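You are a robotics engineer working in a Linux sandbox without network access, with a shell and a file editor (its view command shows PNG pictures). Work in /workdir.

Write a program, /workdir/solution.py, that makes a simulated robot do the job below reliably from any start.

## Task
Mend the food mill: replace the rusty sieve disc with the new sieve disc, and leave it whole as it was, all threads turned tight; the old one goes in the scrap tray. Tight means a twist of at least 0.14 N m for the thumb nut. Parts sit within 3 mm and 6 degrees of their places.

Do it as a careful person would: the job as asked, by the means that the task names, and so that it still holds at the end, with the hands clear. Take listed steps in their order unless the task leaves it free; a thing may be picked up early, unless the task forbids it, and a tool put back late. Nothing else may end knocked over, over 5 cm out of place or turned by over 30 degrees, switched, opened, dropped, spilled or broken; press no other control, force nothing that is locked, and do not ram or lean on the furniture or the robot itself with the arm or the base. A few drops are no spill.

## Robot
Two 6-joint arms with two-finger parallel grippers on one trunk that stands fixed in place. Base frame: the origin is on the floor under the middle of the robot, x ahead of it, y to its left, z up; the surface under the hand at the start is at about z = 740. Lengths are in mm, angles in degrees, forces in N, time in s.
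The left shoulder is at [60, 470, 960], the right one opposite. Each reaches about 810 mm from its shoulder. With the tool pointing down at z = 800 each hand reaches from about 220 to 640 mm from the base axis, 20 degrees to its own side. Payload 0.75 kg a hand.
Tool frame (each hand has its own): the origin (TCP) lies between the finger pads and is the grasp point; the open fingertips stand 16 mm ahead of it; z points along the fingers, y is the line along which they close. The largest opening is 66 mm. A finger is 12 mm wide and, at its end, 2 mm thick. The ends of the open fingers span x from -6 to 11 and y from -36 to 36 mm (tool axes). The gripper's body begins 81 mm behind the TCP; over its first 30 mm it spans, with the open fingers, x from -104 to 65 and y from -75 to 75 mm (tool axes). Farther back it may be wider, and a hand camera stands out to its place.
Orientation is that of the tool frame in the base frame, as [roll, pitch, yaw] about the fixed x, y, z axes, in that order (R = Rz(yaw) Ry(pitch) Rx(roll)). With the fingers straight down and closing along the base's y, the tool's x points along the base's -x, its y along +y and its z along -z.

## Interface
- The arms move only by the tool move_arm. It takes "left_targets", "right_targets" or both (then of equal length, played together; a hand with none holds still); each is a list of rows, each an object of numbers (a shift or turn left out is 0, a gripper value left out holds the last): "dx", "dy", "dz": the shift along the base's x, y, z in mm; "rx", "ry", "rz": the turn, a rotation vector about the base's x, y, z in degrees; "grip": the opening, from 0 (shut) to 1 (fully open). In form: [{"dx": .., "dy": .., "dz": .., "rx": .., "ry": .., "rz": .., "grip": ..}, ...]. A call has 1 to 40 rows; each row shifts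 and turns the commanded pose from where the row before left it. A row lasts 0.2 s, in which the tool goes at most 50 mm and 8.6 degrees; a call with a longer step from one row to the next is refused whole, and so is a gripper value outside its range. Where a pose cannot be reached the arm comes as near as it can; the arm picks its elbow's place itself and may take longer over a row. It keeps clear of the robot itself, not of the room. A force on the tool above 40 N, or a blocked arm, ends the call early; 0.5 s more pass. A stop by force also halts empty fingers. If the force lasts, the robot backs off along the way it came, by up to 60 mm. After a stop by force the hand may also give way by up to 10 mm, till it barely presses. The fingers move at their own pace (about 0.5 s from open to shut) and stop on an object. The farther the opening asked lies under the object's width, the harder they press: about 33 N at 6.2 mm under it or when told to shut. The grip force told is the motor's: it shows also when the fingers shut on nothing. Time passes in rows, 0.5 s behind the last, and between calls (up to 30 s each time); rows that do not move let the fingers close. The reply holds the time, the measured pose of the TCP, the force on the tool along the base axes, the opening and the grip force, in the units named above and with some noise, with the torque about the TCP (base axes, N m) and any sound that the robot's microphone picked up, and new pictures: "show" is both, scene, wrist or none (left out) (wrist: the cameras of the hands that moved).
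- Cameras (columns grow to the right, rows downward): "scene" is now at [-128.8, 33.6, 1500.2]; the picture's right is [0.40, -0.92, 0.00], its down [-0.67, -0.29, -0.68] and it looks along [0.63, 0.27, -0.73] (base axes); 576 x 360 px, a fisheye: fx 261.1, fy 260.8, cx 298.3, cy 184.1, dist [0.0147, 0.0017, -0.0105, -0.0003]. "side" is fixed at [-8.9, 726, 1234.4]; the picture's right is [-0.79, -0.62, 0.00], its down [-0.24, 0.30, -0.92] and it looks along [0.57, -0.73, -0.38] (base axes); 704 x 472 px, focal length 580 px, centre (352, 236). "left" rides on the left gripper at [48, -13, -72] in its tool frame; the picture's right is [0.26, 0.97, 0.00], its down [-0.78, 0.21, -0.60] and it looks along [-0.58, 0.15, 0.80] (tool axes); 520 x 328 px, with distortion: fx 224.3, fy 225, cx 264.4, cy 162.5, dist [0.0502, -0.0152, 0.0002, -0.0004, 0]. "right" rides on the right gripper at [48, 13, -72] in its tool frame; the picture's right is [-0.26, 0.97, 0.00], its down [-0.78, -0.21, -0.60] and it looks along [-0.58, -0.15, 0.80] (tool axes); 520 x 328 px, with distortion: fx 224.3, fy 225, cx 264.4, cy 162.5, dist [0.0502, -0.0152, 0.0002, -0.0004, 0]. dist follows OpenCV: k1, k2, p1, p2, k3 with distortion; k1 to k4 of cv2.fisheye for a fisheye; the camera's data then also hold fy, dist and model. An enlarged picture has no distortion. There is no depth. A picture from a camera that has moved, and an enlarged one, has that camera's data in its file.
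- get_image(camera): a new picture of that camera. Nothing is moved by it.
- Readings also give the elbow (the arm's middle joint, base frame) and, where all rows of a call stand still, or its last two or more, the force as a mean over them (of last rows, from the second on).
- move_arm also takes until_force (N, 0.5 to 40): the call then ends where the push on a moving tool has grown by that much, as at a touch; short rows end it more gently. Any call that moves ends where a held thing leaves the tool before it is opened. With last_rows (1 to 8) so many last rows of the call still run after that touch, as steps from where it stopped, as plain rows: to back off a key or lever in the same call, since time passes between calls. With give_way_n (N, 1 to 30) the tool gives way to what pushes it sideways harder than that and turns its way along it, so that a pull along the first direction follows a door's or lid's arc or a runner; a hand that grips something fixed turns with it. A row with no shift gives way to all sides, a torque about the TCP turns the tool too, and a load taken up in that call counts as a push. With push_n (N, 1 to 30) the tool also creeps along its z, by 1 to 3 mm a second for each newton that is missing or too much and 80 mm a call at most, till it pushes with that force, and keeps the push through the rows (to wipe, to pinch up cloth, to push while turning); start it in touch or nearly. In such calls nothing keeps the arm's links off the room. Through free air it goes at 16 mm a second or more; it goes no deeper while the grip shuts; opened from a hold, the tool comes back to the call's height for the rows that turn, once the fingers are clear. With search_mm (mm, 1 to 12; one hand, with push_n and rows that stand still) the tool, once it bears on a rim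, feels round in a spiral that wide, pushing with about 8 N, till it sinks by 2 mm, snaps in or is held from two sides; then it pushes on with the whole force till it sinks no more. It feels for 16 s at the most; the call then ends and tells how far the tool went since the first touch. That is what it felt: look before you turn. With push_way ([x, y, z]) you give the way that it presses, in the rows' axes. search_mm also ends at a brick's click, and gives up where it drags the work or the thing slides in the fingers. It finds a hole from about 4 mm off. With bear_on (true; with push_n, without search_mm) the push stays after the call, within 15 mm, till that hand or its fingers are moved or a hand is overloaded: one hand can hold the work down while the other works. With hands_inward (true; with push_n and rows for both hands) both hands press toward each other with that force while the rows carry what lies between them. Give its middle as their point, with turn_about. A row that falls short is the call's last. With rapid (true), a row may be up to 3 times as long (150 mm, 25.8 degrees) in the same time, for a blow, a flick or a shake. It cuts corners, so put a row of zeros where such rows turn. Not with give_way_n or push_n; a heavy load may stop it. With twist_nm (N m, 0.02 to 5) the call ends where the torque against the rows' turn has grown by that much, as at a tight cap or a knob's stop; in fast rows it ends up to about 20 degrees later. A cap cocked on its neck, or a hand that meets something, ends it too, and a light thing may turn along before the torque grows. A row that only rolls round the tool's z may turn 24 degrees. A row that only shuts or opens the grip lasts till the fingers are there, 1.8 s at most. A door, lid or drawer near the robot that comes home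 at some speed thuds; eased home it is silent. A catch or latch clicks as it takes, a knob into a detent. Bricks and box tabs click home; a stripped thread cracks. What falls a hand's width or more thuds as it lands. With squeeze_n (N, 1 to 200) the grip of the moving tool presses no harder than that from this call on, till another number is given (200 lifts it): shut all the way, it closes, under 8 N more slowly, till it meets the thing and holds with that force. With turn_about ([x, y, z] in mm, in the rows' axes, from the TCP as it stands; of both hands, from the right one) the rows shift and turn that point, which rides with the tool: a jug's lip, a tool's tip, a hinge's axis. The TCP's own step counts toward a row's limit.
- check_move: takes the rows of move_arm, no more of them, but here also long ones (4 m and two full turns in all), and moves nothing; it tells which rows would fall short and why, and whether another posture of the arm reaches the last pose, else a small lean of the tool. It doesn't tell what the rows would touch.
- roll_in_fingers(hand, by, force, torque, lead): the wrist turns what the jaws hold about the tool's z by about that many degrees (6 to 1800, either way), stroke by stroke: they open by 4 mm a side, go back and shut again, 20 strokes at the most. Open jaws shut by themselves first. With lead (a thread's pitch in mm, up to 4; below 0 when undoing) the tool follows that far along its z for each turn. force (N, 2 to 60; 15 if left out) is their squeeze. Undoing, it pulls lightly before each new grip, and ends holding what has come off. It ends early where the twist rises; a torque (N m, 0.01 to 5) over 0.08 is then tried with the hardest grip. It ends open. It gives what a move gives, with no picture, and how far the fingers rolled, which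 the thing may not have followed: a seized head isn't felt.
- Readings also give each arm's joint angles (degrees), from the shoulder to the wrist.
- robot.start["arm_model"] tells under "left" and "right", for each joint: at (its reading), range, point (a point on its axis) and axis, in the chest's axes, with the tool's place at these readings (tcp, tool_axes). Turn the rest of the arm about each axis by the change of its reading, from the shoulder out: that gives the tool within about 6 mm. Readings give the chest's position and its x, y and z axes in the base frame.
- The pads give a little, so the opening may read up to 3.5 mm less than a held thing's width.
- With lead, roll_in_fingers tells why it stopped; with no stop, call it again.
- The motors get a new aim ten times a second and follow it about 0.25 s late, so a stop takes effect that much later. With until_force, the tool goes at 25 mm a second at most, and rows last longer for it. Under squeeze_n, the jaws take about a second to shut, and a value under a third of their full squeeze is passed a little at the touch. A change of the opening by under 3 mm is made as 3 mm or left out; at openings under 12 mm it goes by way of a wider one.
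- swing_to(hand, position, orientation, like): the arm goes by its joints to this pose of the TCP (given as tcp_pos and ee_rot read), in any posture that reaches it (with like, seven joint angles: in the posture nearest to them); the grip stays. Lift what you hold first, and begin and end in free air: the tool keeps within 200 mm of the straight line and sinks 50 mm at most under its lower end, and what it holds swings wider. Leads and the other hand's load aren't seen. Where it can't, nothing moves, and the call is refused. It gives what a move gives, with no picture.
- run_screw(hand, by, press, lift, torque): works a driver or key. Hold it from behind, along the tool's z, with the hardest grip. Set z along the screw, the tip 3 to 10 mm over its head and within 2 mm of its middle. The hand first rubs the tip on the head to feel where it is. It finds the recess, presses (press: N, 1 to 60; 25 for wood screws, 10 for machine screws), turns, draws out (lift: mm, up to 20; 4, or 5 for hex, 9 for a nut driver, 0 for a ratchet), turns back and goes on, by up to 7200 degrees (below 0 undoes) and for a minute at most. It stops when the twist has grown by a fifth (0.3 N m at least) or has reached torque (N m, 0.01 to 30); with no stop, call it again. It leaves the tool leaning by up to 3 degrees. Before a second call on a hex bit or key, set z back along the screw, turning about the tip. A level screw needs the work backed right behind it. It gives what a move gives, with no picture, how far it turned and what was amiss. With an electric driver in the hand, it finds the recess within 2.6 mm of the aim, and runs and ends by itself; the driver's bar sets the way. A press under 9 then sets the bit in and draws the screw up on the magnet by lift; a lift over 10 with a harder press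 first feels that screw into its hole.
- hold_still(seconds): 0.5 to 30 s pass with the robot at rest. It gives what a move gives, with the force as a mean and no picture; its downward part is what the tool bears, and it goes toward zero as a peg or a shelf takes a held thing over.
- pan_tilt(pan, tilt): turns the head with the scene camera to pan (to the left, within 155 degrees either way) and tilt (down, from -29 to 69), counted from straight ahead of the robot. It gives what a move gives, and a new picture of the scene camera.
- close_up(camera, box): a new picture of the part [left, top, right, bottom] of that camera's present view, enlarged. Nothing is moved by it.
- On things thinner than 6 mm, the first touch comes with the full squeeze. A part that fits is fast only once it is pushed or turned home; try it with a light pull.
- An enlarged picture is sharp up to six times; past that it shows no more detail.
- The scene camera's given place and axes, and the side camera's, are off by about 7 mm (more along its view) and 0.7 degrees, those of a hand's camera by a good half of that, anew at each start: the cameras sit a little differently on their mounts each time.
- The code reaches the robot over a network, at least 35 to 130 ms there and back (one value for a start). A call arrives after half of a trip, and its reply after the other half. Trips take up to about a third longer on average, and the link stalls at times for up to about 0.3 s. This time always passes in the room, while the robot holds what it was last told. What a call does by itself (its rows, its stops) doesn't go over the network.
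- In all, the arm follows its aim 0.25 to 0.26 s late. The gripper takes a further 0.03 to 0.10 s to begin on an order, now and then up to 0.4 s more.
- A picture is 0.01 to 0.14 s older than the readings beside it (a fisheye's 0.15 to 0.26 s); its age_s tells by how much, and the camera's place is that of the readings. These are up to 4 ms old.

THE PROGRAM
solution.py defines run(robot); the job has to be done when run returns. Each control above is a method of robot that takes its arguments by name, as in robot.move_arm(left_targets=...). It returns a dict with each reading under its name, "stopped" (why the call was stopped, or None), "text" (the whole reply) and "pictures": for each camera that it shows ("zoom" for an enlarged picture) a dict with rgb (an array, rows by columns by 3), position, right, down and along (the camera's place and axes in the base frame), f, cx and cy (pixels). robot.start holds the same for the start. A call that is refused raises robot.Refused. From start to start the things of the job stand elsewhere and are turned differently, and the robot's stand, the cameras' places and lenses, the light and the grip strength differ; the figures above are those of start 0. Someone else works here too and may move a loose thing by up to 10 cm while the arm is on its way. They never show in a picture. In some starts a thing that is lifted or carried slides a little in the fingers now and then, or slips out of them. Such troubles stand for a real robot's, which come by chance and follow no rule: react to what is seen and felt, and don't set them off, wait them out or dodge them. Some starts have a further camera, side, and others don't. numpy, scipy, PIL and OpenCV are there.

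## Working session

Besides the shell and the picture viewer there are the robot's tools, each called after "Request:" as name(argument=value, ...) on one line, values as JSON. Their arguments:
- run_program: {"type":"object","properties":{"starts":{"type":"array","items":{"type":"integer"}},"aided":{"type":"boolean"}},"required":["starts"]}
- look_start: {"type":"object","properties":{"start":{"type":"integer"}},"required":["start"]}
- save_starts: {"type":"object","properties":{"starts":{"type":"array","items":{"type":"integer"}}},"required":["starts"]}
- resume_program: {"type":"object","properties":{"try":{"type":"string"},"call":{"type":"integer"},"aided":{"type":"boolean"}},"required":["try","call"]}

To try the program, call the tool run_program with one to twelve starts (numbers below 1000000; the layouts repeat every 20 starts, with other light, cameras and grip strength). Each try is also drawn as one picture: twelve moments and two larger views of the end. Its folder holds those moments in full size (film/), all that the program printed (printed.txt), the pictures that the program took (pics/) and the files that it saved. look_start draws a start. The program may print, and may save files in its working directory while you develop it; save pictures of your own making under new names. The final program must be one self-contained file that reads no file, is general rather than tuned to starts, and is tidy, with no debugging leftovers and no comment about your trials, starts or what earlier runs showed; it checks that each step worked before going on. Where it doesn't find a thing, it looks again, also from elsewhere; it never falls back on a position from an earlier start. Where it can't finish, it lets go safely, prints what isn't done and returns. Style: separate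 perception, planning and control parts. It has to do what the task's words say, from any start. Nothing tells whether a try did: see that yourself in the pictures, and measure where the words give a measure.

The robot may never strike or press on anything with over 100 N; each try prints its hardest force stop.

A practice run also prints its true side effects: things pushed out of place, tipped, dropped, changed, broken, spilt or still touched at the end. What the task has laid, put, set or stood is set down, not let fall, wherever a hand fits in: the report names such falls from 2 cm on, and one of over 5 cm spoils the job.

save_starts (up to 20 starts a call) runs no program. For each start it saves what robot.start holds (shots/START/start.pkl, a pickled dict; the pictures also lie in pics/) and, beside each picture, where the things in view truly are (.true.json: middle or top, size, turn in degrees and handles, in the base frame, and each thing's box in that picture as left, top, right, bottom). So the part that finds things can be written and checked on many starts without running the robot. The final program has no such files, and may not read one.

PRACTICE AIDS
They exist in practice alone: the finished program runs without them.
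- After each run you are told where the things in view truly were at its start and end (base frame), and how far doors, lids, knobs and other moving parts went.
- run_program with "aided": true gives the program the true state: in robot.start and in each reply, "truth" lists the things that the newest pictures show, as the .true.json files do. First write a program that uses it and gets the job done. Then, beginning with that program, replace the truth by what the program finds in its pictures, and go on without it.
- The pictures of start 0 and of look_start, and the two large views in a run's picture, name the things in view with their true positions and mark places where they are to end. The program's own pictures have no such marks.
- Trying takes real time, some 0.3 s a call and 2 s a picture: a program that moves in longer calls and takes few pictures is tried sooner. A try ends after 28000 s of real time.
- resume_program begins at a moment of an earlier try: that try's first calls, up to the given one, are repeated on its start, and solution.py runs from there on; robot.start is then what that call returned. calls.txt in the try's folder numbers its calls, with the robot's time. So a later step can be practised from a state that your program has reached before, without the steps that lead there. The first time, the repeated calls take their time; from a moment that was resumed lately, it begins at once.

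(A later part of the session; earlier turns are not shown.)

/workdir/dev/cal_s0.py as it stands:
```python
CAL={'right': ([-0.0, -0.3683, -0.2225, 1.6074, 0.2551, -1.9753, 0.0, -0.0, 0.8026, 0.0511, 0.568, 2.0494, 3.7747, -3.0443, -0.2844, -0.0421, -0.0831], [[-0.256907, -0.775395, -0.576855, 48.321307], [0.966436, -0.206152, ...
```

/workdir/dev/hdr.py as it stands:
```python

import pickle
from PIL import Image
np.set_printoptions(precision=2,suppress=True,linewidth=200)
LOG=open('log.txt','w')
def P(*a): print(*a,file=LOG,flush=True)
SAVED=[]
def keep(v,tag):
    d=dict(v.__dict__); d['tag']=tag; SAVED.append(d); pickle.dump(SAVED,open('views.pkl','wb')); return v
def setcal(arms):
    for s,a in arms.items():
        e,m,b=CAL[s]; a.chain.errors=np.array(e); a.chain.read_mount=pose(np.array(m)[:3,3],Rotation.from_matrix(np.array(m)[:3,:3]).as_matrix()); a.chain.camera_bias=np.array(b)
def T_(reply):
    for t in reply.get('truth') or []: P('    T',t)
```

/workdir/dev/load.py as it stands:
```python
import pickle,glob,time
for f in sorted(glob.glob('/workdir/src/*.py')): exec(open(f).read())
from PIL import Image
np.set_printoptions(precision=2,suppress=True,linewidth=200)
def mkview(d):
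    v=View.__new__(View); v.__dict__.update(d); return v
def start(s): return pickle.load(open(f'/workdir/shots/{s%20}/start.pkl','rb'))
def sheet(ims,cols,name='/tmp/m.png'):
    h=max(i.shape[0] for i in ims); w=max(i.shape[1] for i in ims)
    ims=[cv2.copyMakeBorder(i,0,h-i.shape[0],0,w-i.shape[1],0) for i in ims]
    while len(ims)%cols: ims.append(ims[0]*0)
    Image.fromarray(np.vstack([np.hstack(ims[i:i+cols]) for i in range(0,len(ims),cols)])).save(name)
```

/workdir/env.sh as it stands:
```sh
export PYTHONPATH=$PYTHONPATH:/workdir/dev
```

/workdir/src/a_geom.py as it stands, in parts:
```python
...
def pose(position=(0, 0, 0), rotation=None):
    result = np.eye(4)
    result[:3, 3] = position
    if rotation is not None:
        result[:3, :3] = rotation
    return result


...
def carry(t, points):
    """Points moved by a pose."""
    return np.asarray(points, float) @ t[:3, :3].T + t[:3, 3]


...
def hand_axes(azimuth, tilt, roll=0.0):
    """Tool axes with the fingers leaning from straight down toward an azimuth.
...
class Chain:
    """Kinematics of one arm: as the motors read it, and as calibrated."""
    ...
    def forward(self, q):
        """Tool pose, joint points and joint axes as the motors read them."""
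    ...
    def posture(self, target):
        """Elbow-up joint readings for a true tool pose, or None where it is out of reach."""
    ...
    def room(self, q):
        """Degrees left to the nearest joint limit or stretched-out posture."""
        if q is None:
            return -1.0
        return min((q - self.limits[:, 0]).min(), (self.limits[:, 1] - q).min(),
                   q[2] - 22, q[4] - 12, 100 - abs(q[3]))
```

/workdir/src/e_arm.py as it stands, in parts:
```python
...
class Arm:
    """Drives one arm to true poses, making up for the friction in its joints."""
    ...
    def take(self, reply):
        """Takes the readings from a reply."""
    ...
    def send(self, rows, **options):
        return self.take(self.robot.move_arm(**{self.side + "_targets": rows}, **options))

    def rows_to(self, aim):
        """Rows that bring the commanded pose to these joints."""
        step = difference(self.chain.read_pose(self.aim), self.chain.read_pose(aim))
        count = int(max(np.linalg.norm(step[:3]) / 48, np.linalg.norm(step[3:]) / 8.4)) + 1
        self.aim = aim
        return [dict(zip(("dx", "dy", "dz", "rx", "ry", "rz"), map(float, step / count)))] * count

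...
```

```bash
cd /workdir && cat runs/009_start0/log.txt
```

```text
hold       14.2 [0. 0. 0. 0. 0. 0.] [0. 0. 0. 0. 0. 0.] [-1.  -2.1 -1.6]
hold       15.8 [-0.01  0.01 -0.   -0.   -0.01 -0.  ] [ 0.08 -0.01 -0.1   0.   -0.   -0.  ] [-1.  -1.9  0.2]
hold       17.3 [-0.01  0.04 -0.06 -0.    0.02 -0.  ] [ 0.11  0.02 -0.08 -0.   -0.   -0.  ] [-1.3 -1.4 -0.7]
hold       18.9 [-0.02  0.05 -0.07  0.02  0.01 -0.01] [ 0.22 -0.01 -0.18  0.02  0.01 -0.01] [-1.5 -2.3 -0.4]
hold       20.4 [-0.02  0.07 -0.1   0.02  0.02 -0.01] [ 0.24  0.   -0.21  0.01  0.01 -0.01] [-1.7 -0.7 -0.4]
hold       22.0 [-0.02  0.08 -0.09  0.02  0.02 -0.01] [ 0.24  0.   -0.31  0.01  0.02 -0.01] [-1.3 -0.4 -1. ]
zero       23.1 [-0.02  0.08 -0.09  0.02  0.02 -0.01] [ 0.24  0.   -0.31  0.01  0.02 -0.01] [-0.9 -1.6  0.2]
zero       24.3 [-0.02  0.09 -0.09  0.02  0.02 -0.01] [ 0.24  0.   -0.4   0.    0.02 -0.01] [-1.4 -1.4 -0.4]
zero       25.5 [-0.02  0.09 -0.09  0.02  0.02 -0.01] [ 0.24  0.   -0.4   0.    0.02 -0.01] [-0.8 -0.7 -0.2]
zero       26.6 [-0.03  0.1  -0.09  0.02  0.   -0.01] [ 0.33 -0.   -0.5   0.    0.02 -0.02] [-0.4 -1.1 -0.5]
zero       27.8 [-0.03  0.1  -0.09  0.02  0.   -0.01] [ 0.33 -0.   -0.5   0.    0.02 -0.02] [-0.9 -1.5 -0.3]
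zero       29.0 [-0.01  0.13 -0.08 -0.01 -0.01 -0.  ] [ 0.23  0.09 -0.88 -0.04  0.02 -0.01] [-1.  -1.   0.4]
zero       30.1 [-0.01  0.13 -0.08 -0.01 -0.01 -0.  ] [ 0.23  0.09 -0.88 -0.04  0.02 -0.01] [-1.3 -1.8 -0.6]
zero       31.3 [-0.01  0.14 -0.08 -0.01 -0.01 -0.  ] [ 0.23  0.09 -0.98 -0.05  0.03 -0.01] [-0.5 -0.8 -0.2]
dx .01     32.6 [-0.01  0.14 -0.08 -0.01 -0.01 -0.  ] [ 0.23  0.09 -0.98 -0.05  0.03 -0.01] [-0.9 -0.9  0. ]
dx .01     34.0 [-0.01  0.15 -0.08 -0.01 -0.01 -0.  ] [ 0.23  0.09 -1.07 -0.05  0.04 -0.01] [-0.5 -0.2 -0.1]
dx .01     35.4 [-0.01  0.15 -0.08 -0.01 -0.01 -0.  ] [ 0.23  0.09 -1.07 -0.05  0.04 -0.01] [-0.9 -0.5 -0.5]
dx .01     36.7 [-0.01  0.16 -0.07 -0.01 -0.01 -0.  ] [ 0.23  0.09 -1.17 -0.06  0.04 -0.01] [-0.8  0.3  0.7]
dx .01     38.1 [-0.01  0.18 -0.1  -0.01 -0.   -0.  ] [ 0.25  0.11 -1.29 -0.07  0.05 -0.01] [-0.2 -0.8  0.6]
dx .01     39.5 [-0.01  0.19 -0.1  -0.01  0.01 -0.  ] [ 0.22  0.09 -1.31 -0.07  0.06 -0.  ] [ 0.4 -0.2  0. ]
dx .01     40.8 [-0.01  0.19 -0.1  -0.01  0.01 -0.  ] [ 0.22  0.09 -1.4  -0.08  0.07 -0.01] [-1.1 -0.4  0.9]
dx .01     42.2 [-0.01  0.19 -0.1  -0.01  0.01 -0.  ] [ 0.22  0.09 -1.4  -0.08  0.07 -0.01] [-0.3 -0.9 -0.8]
grip       43.5 [-0.03  0.2  -0.1  -0.02  0.01 -0.01] [ 0.42 -0.1  -1.41 -0.08  0.06 -0.02] [-1.  -1.2  0.2]
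grip       45.1 [-0.04  0.18  0.28 -0.01 -0.22 -0.01] [ 0.29 -0.29 -3.21 -0.17  0.16 -0.03] [4.7 4.1 1.1]
grip       46.7 [-0.07  0.19  0.47  0.29 -0.32 -0.01] [-0.35  0.1  -4.28 -0.03  0.44 -0.02] [-1.  -1.2 -1.1]
grip       48.2 [-0.06  0.19 -0.17  0.28  0.14 -0.01] [-0.27  0.22 -0.98  0.09  0.31 -0.01] [-3.  -3.1 -1.3]
side .5    49.6 [-0.06  0.19 -0.19  0.28  0.11 -0.01] [-0.17  0.32 -0.87  0.12  0.27 -0.01] [-3.7 -3.5 -1. ]
side .5    51.0 [-0.07  0.22 -0.26  0.28  0.14 -0.01] [-0.05  0.34 -0.76  0.13  0.26 -0.02] [-3.8 -3.1 -0.8]
side .5    52.3 [-0.08  0.27 -0.62  0.26  0.13 -0.01] [ 0.75  0.94  0.55  0.34  0.02 -0.03] [-6.1 -5.9 -1.9]
side .5    53.7 [-0.09  0.26 -0.78  0.26  0.28 -0.02] [ 0.79  0.77  1.45  0.35  0.01 -0.03] [-6.3 -5.7 -2.6]
side .5    55.0 [-0.08  0.28 -0.82  0.26  0.29 -0.02] [ 0.79  0.87  1.51  0.36  0.   -0.03] [-5.2 -5.2 -2.9]
side .5    56.4 [-0.08  0.3  -0.89  0.26  0.32 -0.01] [ 0.81  0.98  1.62  0.37 -0.01 -0.02] [-4.4 -4.  -2.5]
side .5    57.8 [ 0.02  0.32 -1.02  0.26  0.46  0.08] [ 0.06  1.53  2.14  0.35  0.01 -0.02] [2.7 1.7 1.2]
side .5    59.1 [ 0.07  0.34 -1.1   0.28  0.48  0.1 ] [-0.22  2.01  2.34  0.39 -0.01  0.01] [-1.7 -1.4 -0.2]
side .5    60.5 [ 0.09  0.35 -1.1   0.28  0.47  0.11] [-0.32  2.19  2.25  0.39 -0.01  0.02] [-0.3 -1.5 -0.8]
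side .5    61.9 [ 0.16  0.35 -1.07  0.27  0.51  0.2 ] [-0.98  2.55  2.07  0.34  0.04  0.01] [1.4 1.6 1.7]
side .5    63.2 [ 0.21  0.35 -1.02  0.2   0.5   0.21] [-1.18  2.58  1.83  0.25  0.02  0.03] [1.4 1.5 0.7]
side .5    64.6 [ 0.23  0.33 -0.49  0.22  0.31  0.22] [-1.91  2.26 -0.65  0.05  0.26  0.04] [3.9 3.6 1.4]
side .5    66.0 [ 0.27  0.38 -0.58  0.23  0.35  0.3 ] [-2.18  2.68 -0.67  0.05  0.26  0.01] [-2.6 -3.7 -0.7]
side .5    67.3 [ 0.31  0.37 -0.58  0.21  0.34  0.31] [-2.37  2.92 -0.65  0.05  0.24  0.03] [ 0.1 -1.   0.1]
side .5    68.7 [ 0.32  0.39 -0.58  0.21  0.33  0.31] [-2.38  3.   -0.75  0.05  0.24  0.04] [-1.4 -0.7  0.8]
side .5    70.0 [ 0.36  0.41 -0.66  0.22  0.35  0.39] [-2.57  3.4  -0.54  0.08  0.22 -0.  ] [-4.5 -5.2 -2.6]
side -.5   71.4 [ 0.38  0.43 -0.71  0.22  0.37  0.4 ] [-2.73  3.62 -0.53  0.09  0.22  0.01] [-4.4 -4.4 -2.8]
side -.5   72.8 [ 0.39  0.41 -0.23  0.2   0.15  0.41] [-3.14  3.32 -2.74 -0.08  0.37  0.02] [4.6 3.8 1.9]
side -.5   74.1 [ 0.41  0.42 -0.22  0.19  0.16  0.41] [-3.28  3.34 -2.94 -0.12  0.39  0.03] [1.1 0.9 0.9]
side -.5   75.5 [ 0.42  0.43 -0.23  0.19  0.15  0.41] [-3.29  3.42 -3.04 -0.12  0.39  0.03] [2.  1.2 0.6]
side -.5   76.9 [ 0.41  0.42 -0.24  0.18  0.13  0.41] [-3.18  3.43 -2.83 -0.09  0.35  0.03] [-3.9 -4.4 -1.8]
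side -.5   78.2 [ 0.4   0.44 -0.32  0.21  0.15  0.41] [-3.05  3.51 -2.63 -0.05  0.34  0.02] [-3.5 -3.2 -1.3]
side -.5   79.6 [ 0.38  0.43 -0.31  0.2   0.17  0.4 ] [-2.95  3.33 -2.54 -0.06  0.34  0.01] [0.4 1.8 0.6]
side -.5   81.0 [ 0.37  0.43 -0.31  0.2   0.17  0.4 ] [-2.85  3.23 -2.54 -0.06  0.34  0.  ] [ 0.2  1.2 -0.3]
side -.5   82.3 [ 0.31  0.44 -1.12  0.2   0.55  0.41] [-1.86  3.4   1.46  0.23  0.05 -0.07] [-3.6 -2.9 -0.6]
side -.5   83.7 [ 0.29  0.44 -1.13  0.22  0.54  0.41] [-1.75  3.37  1.56  0.25  0.05 -0.08] [-3.1 -2.6 -0.8]
side -.5   85.3 [ 0.21  0.43 -0.7   0.21  0.48  0.31] [-1.82  2.16 -0.54  0.01  0.29 -0.06] [0.7 2.5 1.3]
side -.5   86.7 [ 0.21  0.43 -0.7   0.18  0.48  0.31] [-1.73  2.06 -0.55 -0.02  0.27 -0.07] [-0.5  0.1  0.9]
side -.5   88.1 [ 0.19  0.44 -0.71  0.2   0.46  0.3 ] [-1.62  2.02 -0.64 -0.    0.28 -0.08] [-0.7  0.4  0.3]
side -.5   89.4 [ 0.06  0.44 -0.68  0.19  0.48  0.19] [-0.78  0.98 -0.75 -0.04  0.3  -0.1 ] [2.8 3.9 1.3]
side -.5   90.8 [ 0.05  0.41 -0.59  0.18  0.4   0.19] [-0.68  0.9  -0.96 -0.03  0.29 -0.11] [0.9 0.8 1.1]
side -.5   92.2 [-0.05  0.41 -0.51  0.19  0.3   0.09] [ 0.07  0.35 -1.39 -0.01  0.27 -0.11] [ 1.3  1.  -0.1]
there back 93.7 [ 0.06  0.41 -0.3   0.2   0.2   0.09] [-0.83  0.96 -2.48 -0.08  0.36 -0.  ] [ 0.1 -0.4 -1.8]
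there back 95.3 [ 0.06  0.41 -0.2   0.2   0.11  0.09] [-0.82  0.98 -2.98 -0.09  0.37 -0.  ] [-0.5  0.3  0.2]
there back 96.8 [ 0.07  0.44 -0.4   0.19  0.17  0.13] [-0.6   1.26 -2.25 -0.01  0.29 -0.03] [-2.4 -2.9 -0.8]
there back 98.4 [-0.01  0.4  -0.31  0.2   0.09  0.11] [-0.09  0.77 -2.28  0.01  0.27 -0.08] [0.5 1.  0.3]
there back 100.0 [-0.02  0.44 -0.4   0.19  0.17  0.1 ] [-0.01  0.67 -2.26 -0.01  0.28 -0.09] [-2.  -1.7 -1.9]
there back 101.5 [ 0.01  0.44 -0.39  0.18  0.18  0.11] [-0.21  0.8  -2.25 -0.03  0.28 -0.07] [-4.6 -4.5 -2. ]
there back 103.1 [-0.04  0.43 -0.4   0.19  0.18  0.1 ] [ 0.1   0.49 -2.16 -0.02  0.28 -0.1 ] [-2.6 -2.3 -0.9]
there back 104.7 [-0.05  0.43 -0.41  0.19  0.17  0.03] [ 0.19  0.47 -2.07  0.    0.27 -0.04] [-2.5 -2.5 -0.3]
roll       107.0 [  -0.95    0.45   -1.3     2.52    0.67 -120.48] [  1.05   0.25   2.55   4.9   -0.93 119.89] [-0.8 -1.6  0.8]
roll       109.4 [-0.26  0.39  0.32  0.29 -0.27 -0.3 ] [ 1.02 -1.04 -5.49 -0.09  0.52  0.09] [-3.1 -3.2 -1.4]
roll       111.8 [  -1.01    0.41   -0.97    2.58    0.53 -120.5 ] [  1.07  -0.26   1.25   5.02  -0.79 119.84] [-0.9  0.6  1.1]
roll       114.1 [-0.3   0.4  -0.02  0.38 -0.02 -0.58] [ 1.19 -1.08 -3.78  0.04  0.52  0.34] [-4.4 -4.3 -2.1]
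roll       116.5 [  -0.99    0.35   -0.02    2.59   -0.16 -120.3 ] [  0.78  -0.2   -3.04   5.1   -0.55 119.62] [1.7 2.6 1.3]
roll       118.8 [-0.19  0.35  0.57  0.09 -0.46 -0.29] [ 1.03 -1.1  -6.38 -0.25  0.39  0.11] [3.5 2.4 1.8]
roll       121.2 [  -0.87    0.31    0.27    2.48   -0.35 -120.4 ] [  0.09   0.31  -4.25   5.01  -0.44 119.82] [-2.1 -2.2 -1.9]
roll       123.6 [-0.36  0.31  0.14  0.42 -0.26 -0.7 ] [ 1.77 -1.12 -3.76  0.18  0.42  0.4 ] [-4.2 -4.3 -2.2]
down 2     124.9 [-0.34  0.31  0.4   0.42 -0.5  -0.69] [ 1.7  -0.88 -5.08  0.17  0.44  0.41] [3.3 2.5 1.6]
down 2     126.3 [-0.34  0.26  1.65  0.37 -1.27 -0.29] [  1.21  -1.59 -11.06  -0.17   0.72  -0.01] [4.7 4.6 1.7]
down 2     127.9 [-0.28  0.21  1.81  0.29 -1.49 -0.1 ] [  1.17  -1.09 -11.48  -0.16   0.59  -0.14] [3.5 3.5 1.2]
down 2     129.2 [-0.24  0.23  2.29  0.3  -2.03 -0.09] [  1.25  -0.5  -14.16  -0.12   0.56  -0.13] [3.9 4.  1.9]
down 2     130.6 [-0.24  0.21  2.38  0.3  -2.23 -0.08] [  1.55  -0.2  -14.47  -0.04   0.47  -0.13] [3.5 4.5 1.6]
down 2     131.9 [-0.25  0.19  3.29  0.31 -2.9  -0.08] [  1.26  -0.43 -18.98  -0.18   0.63  -0.14] [3.3 3.4 1.7]
down 2     133.3 [-0.25  0.14  4.49  0.28 -3.74 -0.08] [  0.8   -1.01 -24.66  -0.41   0.83  -0.16] [5.3 3.  0.7]
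down 2     134.7 [-0.23  0.1   4.92  0.29 -4.09 -0.07] [  0.56  -0.95 -26.47  -0.43   0.87  -0.15] [6.1 5.  1.4]
down 2     136.0 [-0.25  0.07  5.42  0.29 -4.53 -0.07] [  0.6   -1.07 -28.84  -0.46   0.89  -0.17] [5.9 4.9 1. ]
down 2     137.4 [-0.24  0.02  6.2   0.29 -5.12 -0.1 ] [  0.2   -1.31 -32.46  -0.56   1.    -0.14] [7.9 6.5 0.5]
down 2     138.8 [-0.23  0.    6.2   0.29 -5.19  0.  ] [  0.29  -1.03 -32.28  -0.49   0.94  -0.23] [3.7 3.2 0.5]
down 2     140.1 [-0.21 -0.05  6.9   0.27 -5.82  0.08] [  0.13  -0.99 -35.46  -0.53   0.93  -0.29] [6.5 6.3 1.6]
down 2     141.5 [-0.18 -0.07  7.68  0.29 -6.35  0.09] [ -0.68  -1.28 -39.25  -0.67   1.11  -0.28] [6.2 6.4 1.7]
down 2     142.9 [-0.18 -0.13  7.93  0.28 -6.66  0.1 ] [ -0.48  -1.08 -39.98  -0.59   1.02  -0.29] [5.2 5.1 0.7]
down 2     144.2 [-0.19 -0.18  8.19  0.27 -7.12  0.1 ] [  0.15  -0.64 -40.86  -0.42   0.83  -0.3 ] [5.4 5.  1.4]
down 2     145.6 [-0.15 -0.18  8.7   0.29 -7.53  0.11] [ -0.45  -0.53 -43.55  -0.49   0.92  -0.28] [5.  4.9 0.6]
down 2     146.9 [-0.16 -0.24  8.99  0.28 -7.81  0.11] [ -0.32  -0.68 -44.47  -0.46   0.88  -0.29] [5.4 5.  0.6]
down 2     148.3 [-0.14 -0.29  9.3   0.29 -8.12  0.12] [ -0.44  -0.5  -45.66  -0.42   0.85  -0.29] [5.7 5.8 0.6]
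down 2     149.7 [-0.15 -0.29  9.71  0.29 -8.51  0.12] [ -0.53  -0.57 -47.76  -0.43   0.86  -0.29] [5.5 5.6 1.7]
down 2     151.0 [-0.14 -0.32 10.14  0.29 -8.97  0.13] [ -0.49  -0.42 -49.67  -0.38   0.81  -0.3 ] [4.8 4.9 1.7]
down 2     152.4 [-0.14 -0.34 10.41  0.29 -9.32  0.13] [ -0.28  -0.29 -50.94  -0.32   0.74  -0.31] [5.3 5.3 0.8]
down 2     153.8 [-0.14 -0.38 10.59  0.28 -9.53  0.2 ] [ -0.19  -0.18 -51.46  -0.27   0.68  -0.37] [4.5 3.8 0.2]
down 2     155.1 [-0.15 -0.39 10.79  0.27 -9.83  0.19] [  0.11  -0.06 -52.46  -0.21   0.6   -0.38] [3.8 3.8 1.7]
down 2     156.5 [ -0.14  -0.39  11.88   0.21 -10.63   0.17] [ -0.71  -1.02 -58.08  -0.45   0.76  -0.35] [ 1.5  1.2 -0.6]
up 2       157.8 [ -0.14  -0.44  11.88   0.21 -10.64   0.17] [ -0.65  -0.96 -57.66  -0.41   0.72  -0.35] [-1.6 -0.8 -1.4]
up 2       159.2 [ -0.13  -0.46  11.61   0.21 -10.23   0.17] [ -1.07  -1.11 -56.05  -0.49   0.82  -0.34] [-1.7 -2.2 -1.4]
up 2       160.6 [-0.14 -0.45 11.27  0.22 -9.86  0.2 ] [ -1.02  -1.18 -54.35  -0.51   0.84  -0.37] [-2.7 -1.4 -2.2]
up 2       161.9 [-0.13 -0.51 11.12  0.23 -9.59  0.2 ] [ -1.33  -1.32 -52.88  -0.55   0.89  -0.36] [-2.4 -1.8 -2.1]
up 2       163.3 [-0.12 -0.53 10.68  0.23 -9.2   0.2 ] [ -1.16  -1.08 -50.39  -0.49   0.83  -0.35] [-1.1 -2.4 -2.4]
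up 2       164.7 [-0.12 -0.5  10.11  0.22 -8.7   0.2 ] [ -0.93  -0.97 -47.77  -0.48   0.81  -0.35] [-2.1 -3.  -1.7]
up 2       166.0 [-0.13 -0.53  9.53  0.22 -8.22  0.12] [ -0.54  -0.73 -44.44  -0.38   0.72  -0.28] [-2.1 -2.9 -2. ]
up 2       167.4 [-0.12 -0.56  9.1   0.22 -7.83  0.12] [ -0.44  -0.56 -41.85  -0.33   0.66  -0.27] [-3.  -3.1 -2.4]
up 2       168.7 [-0.14 -0.54  8.48  0.21 -7.36  0.11] [  0.04  -0.4  -38.85  -0.26   0.57  -0.27] [-3.5 -2.5 -3.3]
up 2       170.1 [-0.13 -0.58  8.28  0.22 -7.04  0.12] [ -0.34  -0.6  -37.46  -0.31   0.63  -0.26] [-3.1 -2.5 -1.5]
up 2       171.5 [-0.15 -0.58  8.01  0.21 -6.62  0.1 ] [ -0.51  -1.17 -35.96  -0.41   0.73  -0.27] [-2.7 -1.9 -1.2]
up 2       172.8 [-0.13 -0.57  7.59  0.22 -6.24  0.11] [ -0.62  -0.93 -33.86  -0.39   0.71  -0.25] [-2.6 -2.3 -1.9]
up 2       174.2 [-0.14 -0.62  7.19  0.21 -5.9   0.1 ] [ -0.39  -0.91 -31.38  -0.32   0.64  -0.25] [-3.3 -2.4 -1.9]
up 2       175.6 [-0.12 -0.61  6.2   0.2  -5.2   0.11] [  0.13  -0.26 -26.28  -0.12   0.42  -0.23] [-3.8 -3.9 -2.3]
up 2       176.9 [-0.13 -0.61  5.99  0.21 -4.83  0.1 ] [ -0.27  -0.76 -25.17  -0.24   0.54  -0.23] [-2.6 -3.5 -2.4]
up 2       178.3 [-0.12 -0.61  4.99  0.2  -4.21  0.1 ] [  0.43  -0.03 -19.98   0.02   0.26  -0.22] [-4.2 -3.5 -1.1]
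up 2       179.7 [-0.13 -0.59  4.72  0.2  -3.88  0.13] [  0.26  -0.33 -18.68  -0.03   0.32  -0.25] [-4.4 -4.2 -1.8]
up 2       181.0 [-0.13 -0.58  4.28  0.2  -3.54  0.12] [  0.43  -0.29 -16.57   0.02   0.26  -0.25] [-4.2 -4.7 -2.7]
up 2       182.4 [-0.12 -0.55  3.68  0.2  -3.05  0.12] [  0.43  -0.13 -13.76   0.08   0.2   -0.24] [-4.  -4.1 -2.3]
up 2       183.7 [-0.12 -0.56  3.61  0.2  -2.9   0.12] [  0.16  -0.31 -13.27   0.04   0.25  -0.23] [-1.1 -1.6 -0.7]
up 2       185.1 [-0.14 -0.58  2.99  0.19 -2.33  0.11] [ 0.26 -0.63 -9.87  0.07  0.19 -0.24] [-3.8 -5.  -1.8]
up 2       186.5 [-0.12 -0.52  2.17  0.22 -1.74  0.12] [ 0.29 -0.17 -6.18  0.22  0.09 -0.22] [-4.9 -5.6 -2.2]
up 2       187.8 [-0.12 -0.5   1.3   0.21 -1.11  0.11] [ 0.53 -0.09 -1.88  0.36 -0.07 -0.21] [-5.9 -5.  -1.8]
up 2       189.2 [-0.13 -0.44  0.19  0.19 -0.35  0.1 ] [ 1.    0.03  3.34  0.56 -0.3  -0.21] [-6.9 -5.7 -1.6]
50         195.3 [ -0.16  -0.65  12.11   0.2  -10.92   0.2 ] [ -0.3   -0.83 -56.77  -0.23   0.53  -0.4 ] [4.5 4.5 1.4]
50         201.5 [-0.12 -0.14 -0.51  0.19 -0.05  0.1 ] [ 1.5   0.71  4.04  0.63 -0.38 -0.2 ] [-6.4 -7.1 -2.3]
50         207.7 [ -0.16  -0.42  12.41   0.19 -11.08   0.13] [ -0.85  -1.46 -60.59  -0.5    0.78  -0.34] [4.9 5.2 0.6]
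50         213.8 [-0.13 -0.31  1.2   0.18 -0.89  0.1 ] [ 0.32 -0.57 -3.19  0.13  0.13 -0.22] [-3.4 -3.6 -1.8]
50         220.0 [ -0.17  -0.58  12.49   0.22 -11.13   0.13] [ -0.8   -1.41 -59.47  -0.39   0.71  -0.35] [4.4 5.4 1.5]
50         226.2 [-0.14 -0.41  0.58  0.2  -0.52  0.1 ] [ 0.7  -0.33  1.    0.39 -0.11 -0.22] [-5.6 -5.5 -2.9]
50         232.3 [ -0.16  -0.6   12.09   0.2  -10.92   0.2 ] [ -0.29  -0.82 -57.18  -0.26   0.55  -0.4 ] [3.8 5.3 1.1]
50         238.5 [-0.14 -0.48  0.32  0.2  -0.39  0.1 ] [ 0.84 -0.13  3.02  0.52 -0.26 -0.21] [-6.9 -6.  -2.2]
```

```bash
cd /workdir && cat > dev/exp5.py <<'EOF'
def run(robot):
    rec=[]
    for side,sg in (('left',1),('right',-1)):
        R=Arm(robot,side)
        T=pose((300,sg*400,1050),hand_axes(0,0)); q=R.chain.posture(T)
        e=Rotation.from_matrix(T[:3,:3]).as_euler('xyz',degrees=True)
        like=np.insert(q,2,0)
        r=R.take(robot.swing_to(hand=side,position=T[:3,3].tolist(),orientation=e.tolist(),like=like.tolist())); P(r['text'])
        R.aim=q.copy(); P(q,R.q-q)
        rng=np.random.default_rng(1)
        def go(q,still=2):
            path=[R.aim+(q-R.aim)*t for t in np.linspace(0,1,int((np.abs(q-R.aim)/(3.5,3.5,4,7,7,7.5)).max())+2)[1:]]
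            rows=[]; q0=R.q.copy(); a0=R.aim.copy()
            for p in path: rows+=R.rows_to(p)
            rows+=[{}]*still
            for i in range(0,len(rows),40): R.send(rows[i:i+40])
            rec.append((side,a0,q0,R.aim.copy(),R.q.copy(),R.force.copy(),np.array(R.reply[side+'_wrist_torque'])))
        n=0
        while n<(8 if side=='left' else 14):
            T=pose((rng.uniform(300,470),sg*rng.uniform(60,400),rng.uniform(960,1020)),hand_axes(-sg*40,rng.uniform(0,25),rng.uniform(-40,40)))
            q=R.chain.posture(T)
            if R.chain.room(q)<5: continue
            n+=1; go(q)
            for k in range(3):
                q2=q+rng.normal(size=6)*[1,2,2,1,2,2]
                if R.chain.room(q2)>0: go(q2)
        go(R.chain.posture(pose((300,sg*450,1050),hand_axes(0,0))))
    pickle.dump(rec,open('o.pkl','wb'))
EOF
cat src/a_geom.py src/b_view.py src/e_arm.py dev/hdr.py dev/cal_s0.py dev/exp5.py > solution.py
```

```text
(no output)
```

Request:
run_program(starts=[0,1,2], aided=true)

```text
start 0: the program ran to its end; ended at 143 s after 92 calls; force stops 0; side effects: none; picture: runs/010_start0/film.png
truly, at the start (base frame, mm): food mill bowl middle [439.0, -46.0, 821.0], turned -48.0 degrees; sieve disc middle [534.0, -342.0, 753.0], turned 177.0 degrees; mill paddle middle [475.0, -92.0, 821.0], turned -48.0 degrees; mill bridge middle [467.0, -83.0, 843.0], turned -48.0 degrees; mill crank middle [468.0, -112.0, 883.0], turned -88.0 degrees; thumb nut middle [467.0, -83.0, 894.0], turned -48.0 degrees; rusty sieve disc middle [467.0, -83.0, 786.0], turned -48.0 degrees; scrap tray top [525.0, 295.0, 744.0], turned -90.0 degrees
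truly, at the end (base frame, mm): food mill bowl middle [439.0, -46.0, 821.0], turned -48.0 degrees; sieve disc middle [534.0, -342.0, 753.0], turned 177.0 degrees; mill paddle middle [475.0, -92.0, 821.0], turned -48.0 degrees; mill bridge middle [467.0, -83.0, 843.0], turned -48.0 degrees; mill crank middle [468.0, -112.0, 883.0], turned -88.0 degrees; thumb nut middle [467.0, -83.0, 894.0], turned -48.0 degrees; rusty sieve disc middle [467.0, -83.0, 786.0], turned -48.0 degrees; scrap tray top [525.0, 295.0, 744.0], turned -90.0 degrees; scrap tray middle [525.0, 295.0, 752.0], turned -90.0 degrees

start 1: the program ran to its end; ended at 146 s after 92 calls; force stops 0; side effects: none; picture: runs/010_start1/film.png
truly, at the start (base frame, mm): food mill bowl middle [381.0, 5.0, 821.0], turned -121.0 degrees; sieve disc middle [454.0, -295.0, 753.0], turned -134.0 degrees; mill paddle middle [347.0, -43.0, 821.0], turned -121.0 degrees; mill bridge middle [353.0, -33.0, 843.0], turned -121.0 degrees; mill crank middle [327.0, -42.0, 883.0], turned -161.0 degrees; thumb nut middle [353.0, -33.0, 894.0], turned -121.0 degrees; rusty sieve disc middle [353.0, -33.0, 786.0], turned -121.0 degrees; scrap tray top [475.0, 295.0, 744.0], turned -90.0 degrees; scrap tray middle [475.0, 295.0, 752.0], turned -90.0 degrees; leaflet middle [735.0, -155.0, 873.0], turned -83.0 degrees
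truly, at the end (base frame, mm): food mill bowl middle [381.0, 5.0, 821.0], turned -121.0 degrees; sieve disc middle [454.0, -295.0, 753.0], turned -134.0 degrees; mill paddle middle [347.0, -43.0, 821.0], turned -121.0 degrees; mill bridge middle [353.0, -33.0, 843.0], turned -121.0 degrees; mill crank middle [327.0, -42.0, 883.0], turned -161.0 degrees; thumb nut middle [353.0, -33.0, 894.0], turned -121.0 degrees; rusty sieve disc middle [353.0, -33.0, 786.0], turned -121.0 degrees; scrap tray top [475.0, 295.0, 744.0], turned -90.0 degrees; scrap tray middle [475.0, 295.0, 752.0], turned -90.0 degrees

start 2: the program ran to its end; ended at 142 s after 92 calls; force stops 0; side effects: none; picture: runs/010_start2/film.png
truly, at the start (base frame, mm): food mill bowl middle [430.0, -99.0, 821.0], turned -128.0 degrees; sieve disc middle [538.0, -382.0, 753.0], turned 34.0 degrees; mill paddle middle [391.0, -142.0, 821.0], turned -128.0 degrees; mill bridge middle [398.0, -133.0, 843.0], turned -128.0 degrees; mill crank middle [370.0, -139.0, 883.0], turned -168.0 degrees; thumb nut middle [398.0, -133.0, 894.0], turned -128.0 degrees; rusty sieve disc middle [398.0, -133.0, 786.0], turned -128.0 degrees; scrap tray top [525.0, 245.0, 744.0], turned -90.0 degrees; scrap tray middle [525.0, 245.0, 752.0], turned -90.0 degrees
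truly, at the end (base frame, mm): food mill bowl middle [430.0, -99.0, 821.0], turned -128.0 degrees; sieve disc middle [538.0, -382.0, 753.0], turned 34.0 degrees; mill paddle middle [391.0, -142.0, 821.0], turned -128.0 degrees; mill bridge middle [398.0, -133.0, 843.0], turned -128.0 degrees; mill crank middle [370.0, -139.0, 883.0], turned -168.0 degrees; thumb nut middle [398.0, -133.0, 894.0], turned -128.0 degrees; rusty sieve disc middle [398.0, -133.0, 786.0], turned -128.0 degrees; scrap tray top [525.0, 245.0, 744.0], turned -90.0 degrees; scrap tray middle [525.0, 245.0, 752.0], turned -90.0 degrees
```

```bash
cd /workdir && . env.sh && cat runs/010_start0/log.txt | grep -v chest | tail -22; cat > dev/fric.py <<'EOF'
from load import *
for s in (0,1,2):
  rec=pickle.load(open(f'runs/010_start{s}/o.pkl','rb'))
  for side in ('left','right'):
    ch=Chain(start(s),side)
    r=[x for x in rec if x[0]==side]
    lag=np.array([x[4]-x[3] for x in r]); mv=np.array([x[4]-x[2] for x in r])
    reach=[];
    for x in r:
        t,p,a=ch.forward(x[4]); wrist=carry(t,(0,0,-200))
        reach.append([np.linalg.norm((wrist-p[1])[:2])/500,np.linalg.norm((wrist-p[2])[:2])/300])
    reach=np.array(reach)
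    print(s,side)
    for j in range(6):
        m=np.abs(mv[:,j])>(.5 if j!=1 else .7)
        A=np.c_[np.ones(m.sum()),-np.sign(mv[m,j])]
        if j==1: A=np.c_[A,reach[m,0]-1,-np.sign(mv[m,j])*(reach[m,0]-1)]
        A=np.c_[A,-np.sign(mv[m,j])*(np.abs(mv[m,j])>6)]
        c=np.linalg.lstsq(A,lag[m,j],rcond=None)[0]
        print('  j',j,m.sum(),c,'res %.3f'%np.std(lag[m,j]-A@c))
EOF
python dev/fric.py
```

```text
right_elbow: [133.0, -380.1, 1243.1]
head pan, tilt: [23.3, 47.1]
[ 16.26 -20.54 112.83   0.01  87.77  16.19] [ 0.17  1.26 -0.04  0.09  0.12 -0.01]
clock: 56.1
left_tcp_pos: [302.7, 448.4, 1042.3]
left_ee_rot: [179.8, -1.2, 179.9]
left_force: [3.0, 0.1, 0.6]
left_wrist_torque: [0.03, -0.1, -0.01]
left_width: 66.0
left_grip_force: 0.0
left_joint angles: [5.1, -20.9, 0.0, 114.6, -0.1, 87.5, 5.0]
left_elbow: [9.0, 475.1, 1260.9]
right_tcp_pos: [303.7, -398.2, 1044.3]
right_ee_rot: [-179.8, -0.9, 179.9]
right_force: [2.6, 1.0, 1.9]
right_wrist_torque: [0.04, -0.15, 0.01]
right_width: 66.0
right_grip_force: 0.2
right_joint angles: [16.4, -19.1, 0.0, 112.8, 0.1, 87.4, 16.5]
right_elbow: [20.0, -482.0, 1263.0]
head pan, tilt: [23.3, 47.1]
[ 16.23 -20.62 112.88   0.01  87.77  16.2 ] [ 0.13  1.46 -0.14  0.05 -0.38  0.27]
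0 left
  j 0 24 [-0.02  0.08  0.09] res 0.127
  j 1 20 [1.47 1.18 1.5  1.21 0.13] res 0.176
  j 2 24 [0.31 0.34 0.08] res 0.261
  j 3 22 [0.   0.02 0.11] res 0.121
  j 4 26 [0.05 0.22 0.24] res 0.200
  j 5 28 [0.03 0.08 0.15] res 0.210
0 right
  j 0 35 [0.11 0.12 0.02] res 0.143
  j 1 35 [1.48 1.21 1.48 1.18 0.  ] res 0.165
  j 2 43 [0.19 0.32 0.01] res 0.209
  j 3 37 [-0.15  0.1   0.08] res 0.182
  j 4 46 [0.15 0.2  0.06] res 0.183
  j 5 42 [ 0.14  0.21 -0.11] res 0.255
1 left
  j 0 22 [0.07 0.12 0.14] res 0.152
  j 1 22 [1.43 1.21 1.77 1.28 0.03] res 0.110
  j 2 21 [0.39 0.37 0.11] res 0.145
  j 3 22 [-0.07  0.03  0.15] res 0.106
  j 4 26 [ 0.09  0.18 -0.05] res 0.242
  j 5 27 [ 0.04  0.28 -0.07] res 0.196
1 right
  j 0 36 [ 0.06  0.14 -0.04] res 0.112
  j 1 36 [1.48 1.27 1.89 1.32 0.14] res 0.166
  j 2 43 [0.31 0.34 0.08] res 0.223
  j 3 40 [-0.05  0.06 -0.02] res 0.131
  j 4 47 [0.12 0.26 0.06] res 0.183
  j 5 40 [ 0.07  0.17 -0.03] res 0.186
2 left
  j 0 23 [0.08 0.13 0.02] res 0.074
  j 1 21 [1.56 1.24 1.96 1.17 0.08] res 0.082
  j 2 26 [0.33 0.34 0.08] res 0.174
  j 3 15 [-0.1   0.16  0.15] res 0.160
  j 4 25 [0.05 0.28 0.03] res 0.145
  j 5 27 [0.09 0.19 0.15] res 0.154
2 right
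  j 0 34 [0.02 0.19 0.01] res 0.101
  j 1 33 [1.53 1.26 1.75 1.02 0.01] res 0.095
  j 2 42 [0.26 0.46 0.  ] res 0.194
  j 3 35 [-0.15  0.1   0.06] res 0.176
  j 4 47 [0.17 0.2  0.12] res 0.172
  j 5 41 [0.07 0.13 0.01] res 0.198
```

```bash
cd /workdir && . env.sh && cat > dev/fric.py <<'EOF'
from load import *
rows=[]
for s in (0,1,2):
  rec=pickle.load(open(f'runs/010_start{s}/o.pkl','rb'))
  for side in ('left','right'):
    ch=Chain(start(s),side)
    for x in rec:
        if x[0]!=side: continue
        t,p,a=ch.forward(x[4])
        lev=lambda c:-np.cross(a,c-p)[:,2]/500
        rows.append((x[4]-x[3],x[4]-x[2],lev(carry(t,(0,0,-120))),lev(carry(t,(-100,0,-120)))-lev(carry(t,(0,0,-120))),lev(p[2]),x[3]-x[1]))
lag,mv,l1,l2,l3,da=[np.array([r[i] for r in rows]) for i in range(6)]
for j in range(6):
  for big in (0,1):
    m=(np.abs(mv[:,j])>(.5 if j!=1 else .7))&((np.abs(mv).max(1)>8)==big)
    sg=np.sign(mv[m,j])
    for name,A in (('0',np.c_[np.ones(m.sum()),-sg]),('1',np.c_[np.ones(m.sum()),l1[m,j],-sg,-sg*abs(l1[m,j])]),('2',np.c_[np.ones(m.sum()),l1[m,j],l2[m,j],-sg,-sg*abs(l1[m,j])]),('3',np.c_[l1[m,j],l3[m,j],-sg*abs(l1[m,j]),-sg*l3[m,j]])):
        if j in (0,5) and name!='0' or j>1 and name=='3': continue
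        c=np.linalg.lstsq(A,lag[m,j],rcond=None)[0]
        print('j',j,'big',big,name,m.sum(),c,'res %.3f'%np.std(lag[m,j]-A@c))
EOF
python dev/fric.py
```

```text
j 0 big 0 0 109 [0.05 0.14] res 0.134
j 0 big 1 0 65 [0.07 0.15] res 0.130
j 1 big 0 0 100 [1.12 0.97] res 0.266
j 1 big 0 1 100 [-0.34  1.78  0.22  0.96] res 0.160
j 1 big 0 2 100 [-0.41  1.8   0.32  0.21  0.96] res 0.160
j 1 big 0 3 100 [ 1.22  0.62  1.3  -0.3 ] res 0.160
j 1 big 1 0 67 [0.97 0.85] res 0.237
j 1 big 1 1 67 [-0.04  1.41  0.16  1.03] res 0.143
j 1 big 1 2 67 [ 0.22  1.41 -1.45  0.24  0.94] res 0.140
j 1 big 1 3 67 [ 1.35  0.04  1.29 -0.27] res 0.143
j 2 big 0 0 128 [0.26 0.36] res 0.214
j 2 big 0 1 128 [-0.63  1.44 -0.08  0.71] res 0.213
j 2 big 0 2 128 [-0.68  1.29  0.8  -0.11  0.75] res 0.212
j 2 big 1 0 71 [0.34 0.42] res 0.224
j 2 big 1 1 71 [ 1.   -1.09  0.5  -0.13] res 0.224
j 2 big 1 2 71 [ 0.06 -0.34  2.73  0.79 -0.59] res 0.216
j 3 big 0 0 122 [-0.08  0.09] res 0.164
j 3 big 0 1 122 [-0.06  3.44  0.11 -3.71] res 0.155
j 3 big 0 2 122 [-0.04  5.96 -0.71  0.11 -3.81] res 0.147
j 3 big 1 0 49 [-0.12  0.08] res 0.178
j 3 big 1 1 49 [-0.1   2.46 -0.01  7.91] res 0.147
j 3 big 1 2 49 [-0.1   3.1  -0.14 -0.    7.57] res 0.146
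j 4 big 0 0 146 [0.13 0.23] res 0.203
j 4 big 0 1 146 [0.08 1.44 0.19 0.99] res 0.201
j 4 big 0 2 146 [ 0.17  1.27 -0.52  0.19  0.99] res 0.201
j 4 big 1 0 71 [0.1  0.26] res 0.196
j 4 big 1 1 71 [-0.03  4.45  0.22 -0.04] res 0.183
j 4 big 1 2 71 [ 0.19  3.52 -1.08  0.24 -0.43] res 0.182
j 5 big 0 0 134 [0.06 0.18] res 0.227
j 5 big 1 0 71 [0.12 0.17] res 0.196
```

```bash
cd /workdir && . env.sh && cat >> dev/fric.py <<'EOF'
print()
sg=np.sign(mv)
sag=np.c_[0*l1[:,0],1.45*l1[:,1],.3+0*l1[:,0],2.5*l1[:,3],.08+2.5*l1[:,4],0*l1[:,0]]
fr=np.c_[.14+0*l1[:,0],.2+l1[:,1],np.tile([.37,.1,.22,.18],(len(l1),1))]
res=lag-sag+fr*sg
res[np.abs(mv)<.5]=np.nan
for j in range(6):
    a,b=res[:-1,j],res[1:,j]; m=np.isfinite(a+b); small=m&(np.abs(mv[1:]).max(1)<8)
    print(j,'mean %.2f sd %.2f'%(np.nanmean(a),np.nanstd(a)),'corr next %.2f'%np.corrcoef(a[m],b[m])[0,1],'small %.2f'%np.corrcoef(a[small],b[small])[0,1], 'kurt %.1f'%(np.nanmean((a-np.nanmean(a))**4)/np.nanvar(a)**2))
import numpy.ma as ma
print(ma.corrcoef(ma.masked_invalid(res).T))
print(res[32:88])
EOF
python dev/fric.py | tail -70
```

```text
j 5 big 1 0 71 [0.12 0.17] res 0.196

0 mean 0.06 sd 0.13 corr next 0.31 small 0.43 kurt 4.6
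1 mean -0.06 sd 0.16 corr next 0.34 small 0.43 kurt 3.2
2 mean -0.01 sd 0.22 corr next 0.18 small 0.36 kurt 3.0
3 mean -0.08 sd 0.16 corr next -0.04 small -0.02 kurt 3.2
4 mean -0.04 sd 0.20 corr next 0.15 small 0.18 kurt 3.1
5 mean 0.08 sd 0.22 corr next 0.15 small 0.18 kurt 3.1
[[1.0 0.02276012128006611 -0.06972536267518889 -0.47474329275109517 -0.0069636797944175165 0.7377648872417735]
 [0.02276012128006611 0.9999999999999999 -0.7501205911767822 -0.07904402089459982 0.3405105006951605 0.0771256063396582]
 [-0.06972536267518889 -0.7501205911767822 1.0 -0.06720652989887256 -0.6832400782954203 -0.009136418023358043]
 [-0.47474329275109517 -0.07904402089459982 -0.06720652989887256 1.0 0.022846833564847357 -0.7115714855809566]
 [-0.0069636797944175165 0.3405105006951605 -0.6832400782954203 0.022846833564847357 1.0 -0.06850210580692126]
 [0.7377648872417735 0.0771256063396582 -0.009136418023358043 -0.7115714855809566 -0.06850210580692126 1.0]]
[[ 0.27  0.03  0.36 -0.01 -0.48  0.12]
 [ 0.24  0.26 -0.51 -0.61  0.14  0.46]
 [  nan   nan -0.12  0.13   nan   nan]
 [  nan   nan -0.03 -0.33 -0.02   nan]
 [ 0.15   nan   nan   nan -0.03  0.43]
 [  nan -0.13  0.18 -0.18 -0.25 -0.03]
 [  nan  0.02 -0.19  0.1    nan -0.23]
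 [  nan -0.26  0.04 -0.08 -0.05  0.09]
 [-0.02 -0.43   nan  0.14   nan   nan]
 [ 0.16  0.09 -0.03 -0.27  0.17  0.3 ]
 [ 0.03 -0.05  0.1   0.03 -0.01  0.08]
 [ 0.27 -0.01   nan -0.24  0.13  0.3 ]
 [ 0.18  0.06   nan   nan  0.08  0.15]
 [-0.11 -0.12  0.01  0.09 -0.14 -0.19]
 [  nan   nan   nan  0.1    nan -0.09]
 [  nan   nan -0.53   nan  0.46 -0.11]
 [ 0.19   nan -0.36 -0.27   nan   nan]
 [ 0.06 -0.08 -0.05   nan  0.1   0.14]
 [  nan -0.21   nan -0.05  0.     nan]
 [ 0.14 -0.27   nan   nan -0.14 -0.06]
 [ 0.13  0.03   nan   nan  0.01  0.33]
 [ 0.11 -0.14  0.41   nan -0.26  0.02]
 [-0.12 -0.07  0.04  0.22 -0.09 -0.25]
 [ 0.13 -0.32 -0.01 -0.18  0.21 -0.06]
 [ 0.1    nan -0.03   nan   nan -0.07]
 [ 0.07  0.19 -0.45   nan  0.16  0.14]
 [  nan  0.18 -0.35   nan  0.1    nan]
 [-0.07  0.17   nan -0.07  0.05 -0.15]
 [ 0.07  0.04 -0.33  0.06  0.23 -0.18]
 [ 0.1  -0.09 -0.04 -0.35 -0.11  0.38]
 [-0.2    nan   nan   nan   nan -0.44]
 [ 0.2    nan -0.15   nan   nan  0.42]
 [  nan -0.04 -0.01   nan -0.11  0.1 ]
 [-0.04   nan -0.25 -0.07  0.02 -0.16]
 [  nan -0.13  0.14 -0.11 -0.26   nan]
 [-0.09  0.08 -0.24   nan  0.12 -0.07]
 [ 0.11  0.04   nan -0.19 -0.15  0.26]
 [  nan -0.    0.03 -0.27 -0.19  0.39]
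 [  nan   nan -0.21 -0.21   nan   nan]
 [  nan   nan   nan -0.13   nan   nan]
 [  nan   nan -0.11   nan  0.15  0.13]
 [ 0.06 -0.03  0.13 -0.22 -0.05  0.22]
 [  nan -0.07  0.14   nan -0.23   nan]
 [  nan  0.01  0.06 -0.49 -0.18  0.65]
 [  nan   nan  0.1  -0.05 -0.44  0.22]
 [ 0.11  0.09 -0.   -0.22 -0.08  0.35]
 [  nan   nan -0.24 -0.13  0.15  0.15]
 [  nan -0.09 -0.22 -0.16 -0.11   nan]
 [ 0.08 -0.02 -0.31 -0.2   0.23   nan]
 [ 0.3  -0.1  -0.17   nan  0.29  0.15]
 [ 0.19 -0.25  0.08 -0.03  0.03   nan]
 [  nan -0.04 -0.13   nan  0.28   nan]
 [ 0.46  0.02   nan   nan   nan  0.43]
 [ 0.37  0.5  -0.67 -0.09  0.28  0.3 ]
 [  nan   nan   nan -0.35 -0.31  0.81]
 [ 0.38   nan -0.31 -0.2  -0.2   0.53]]
```

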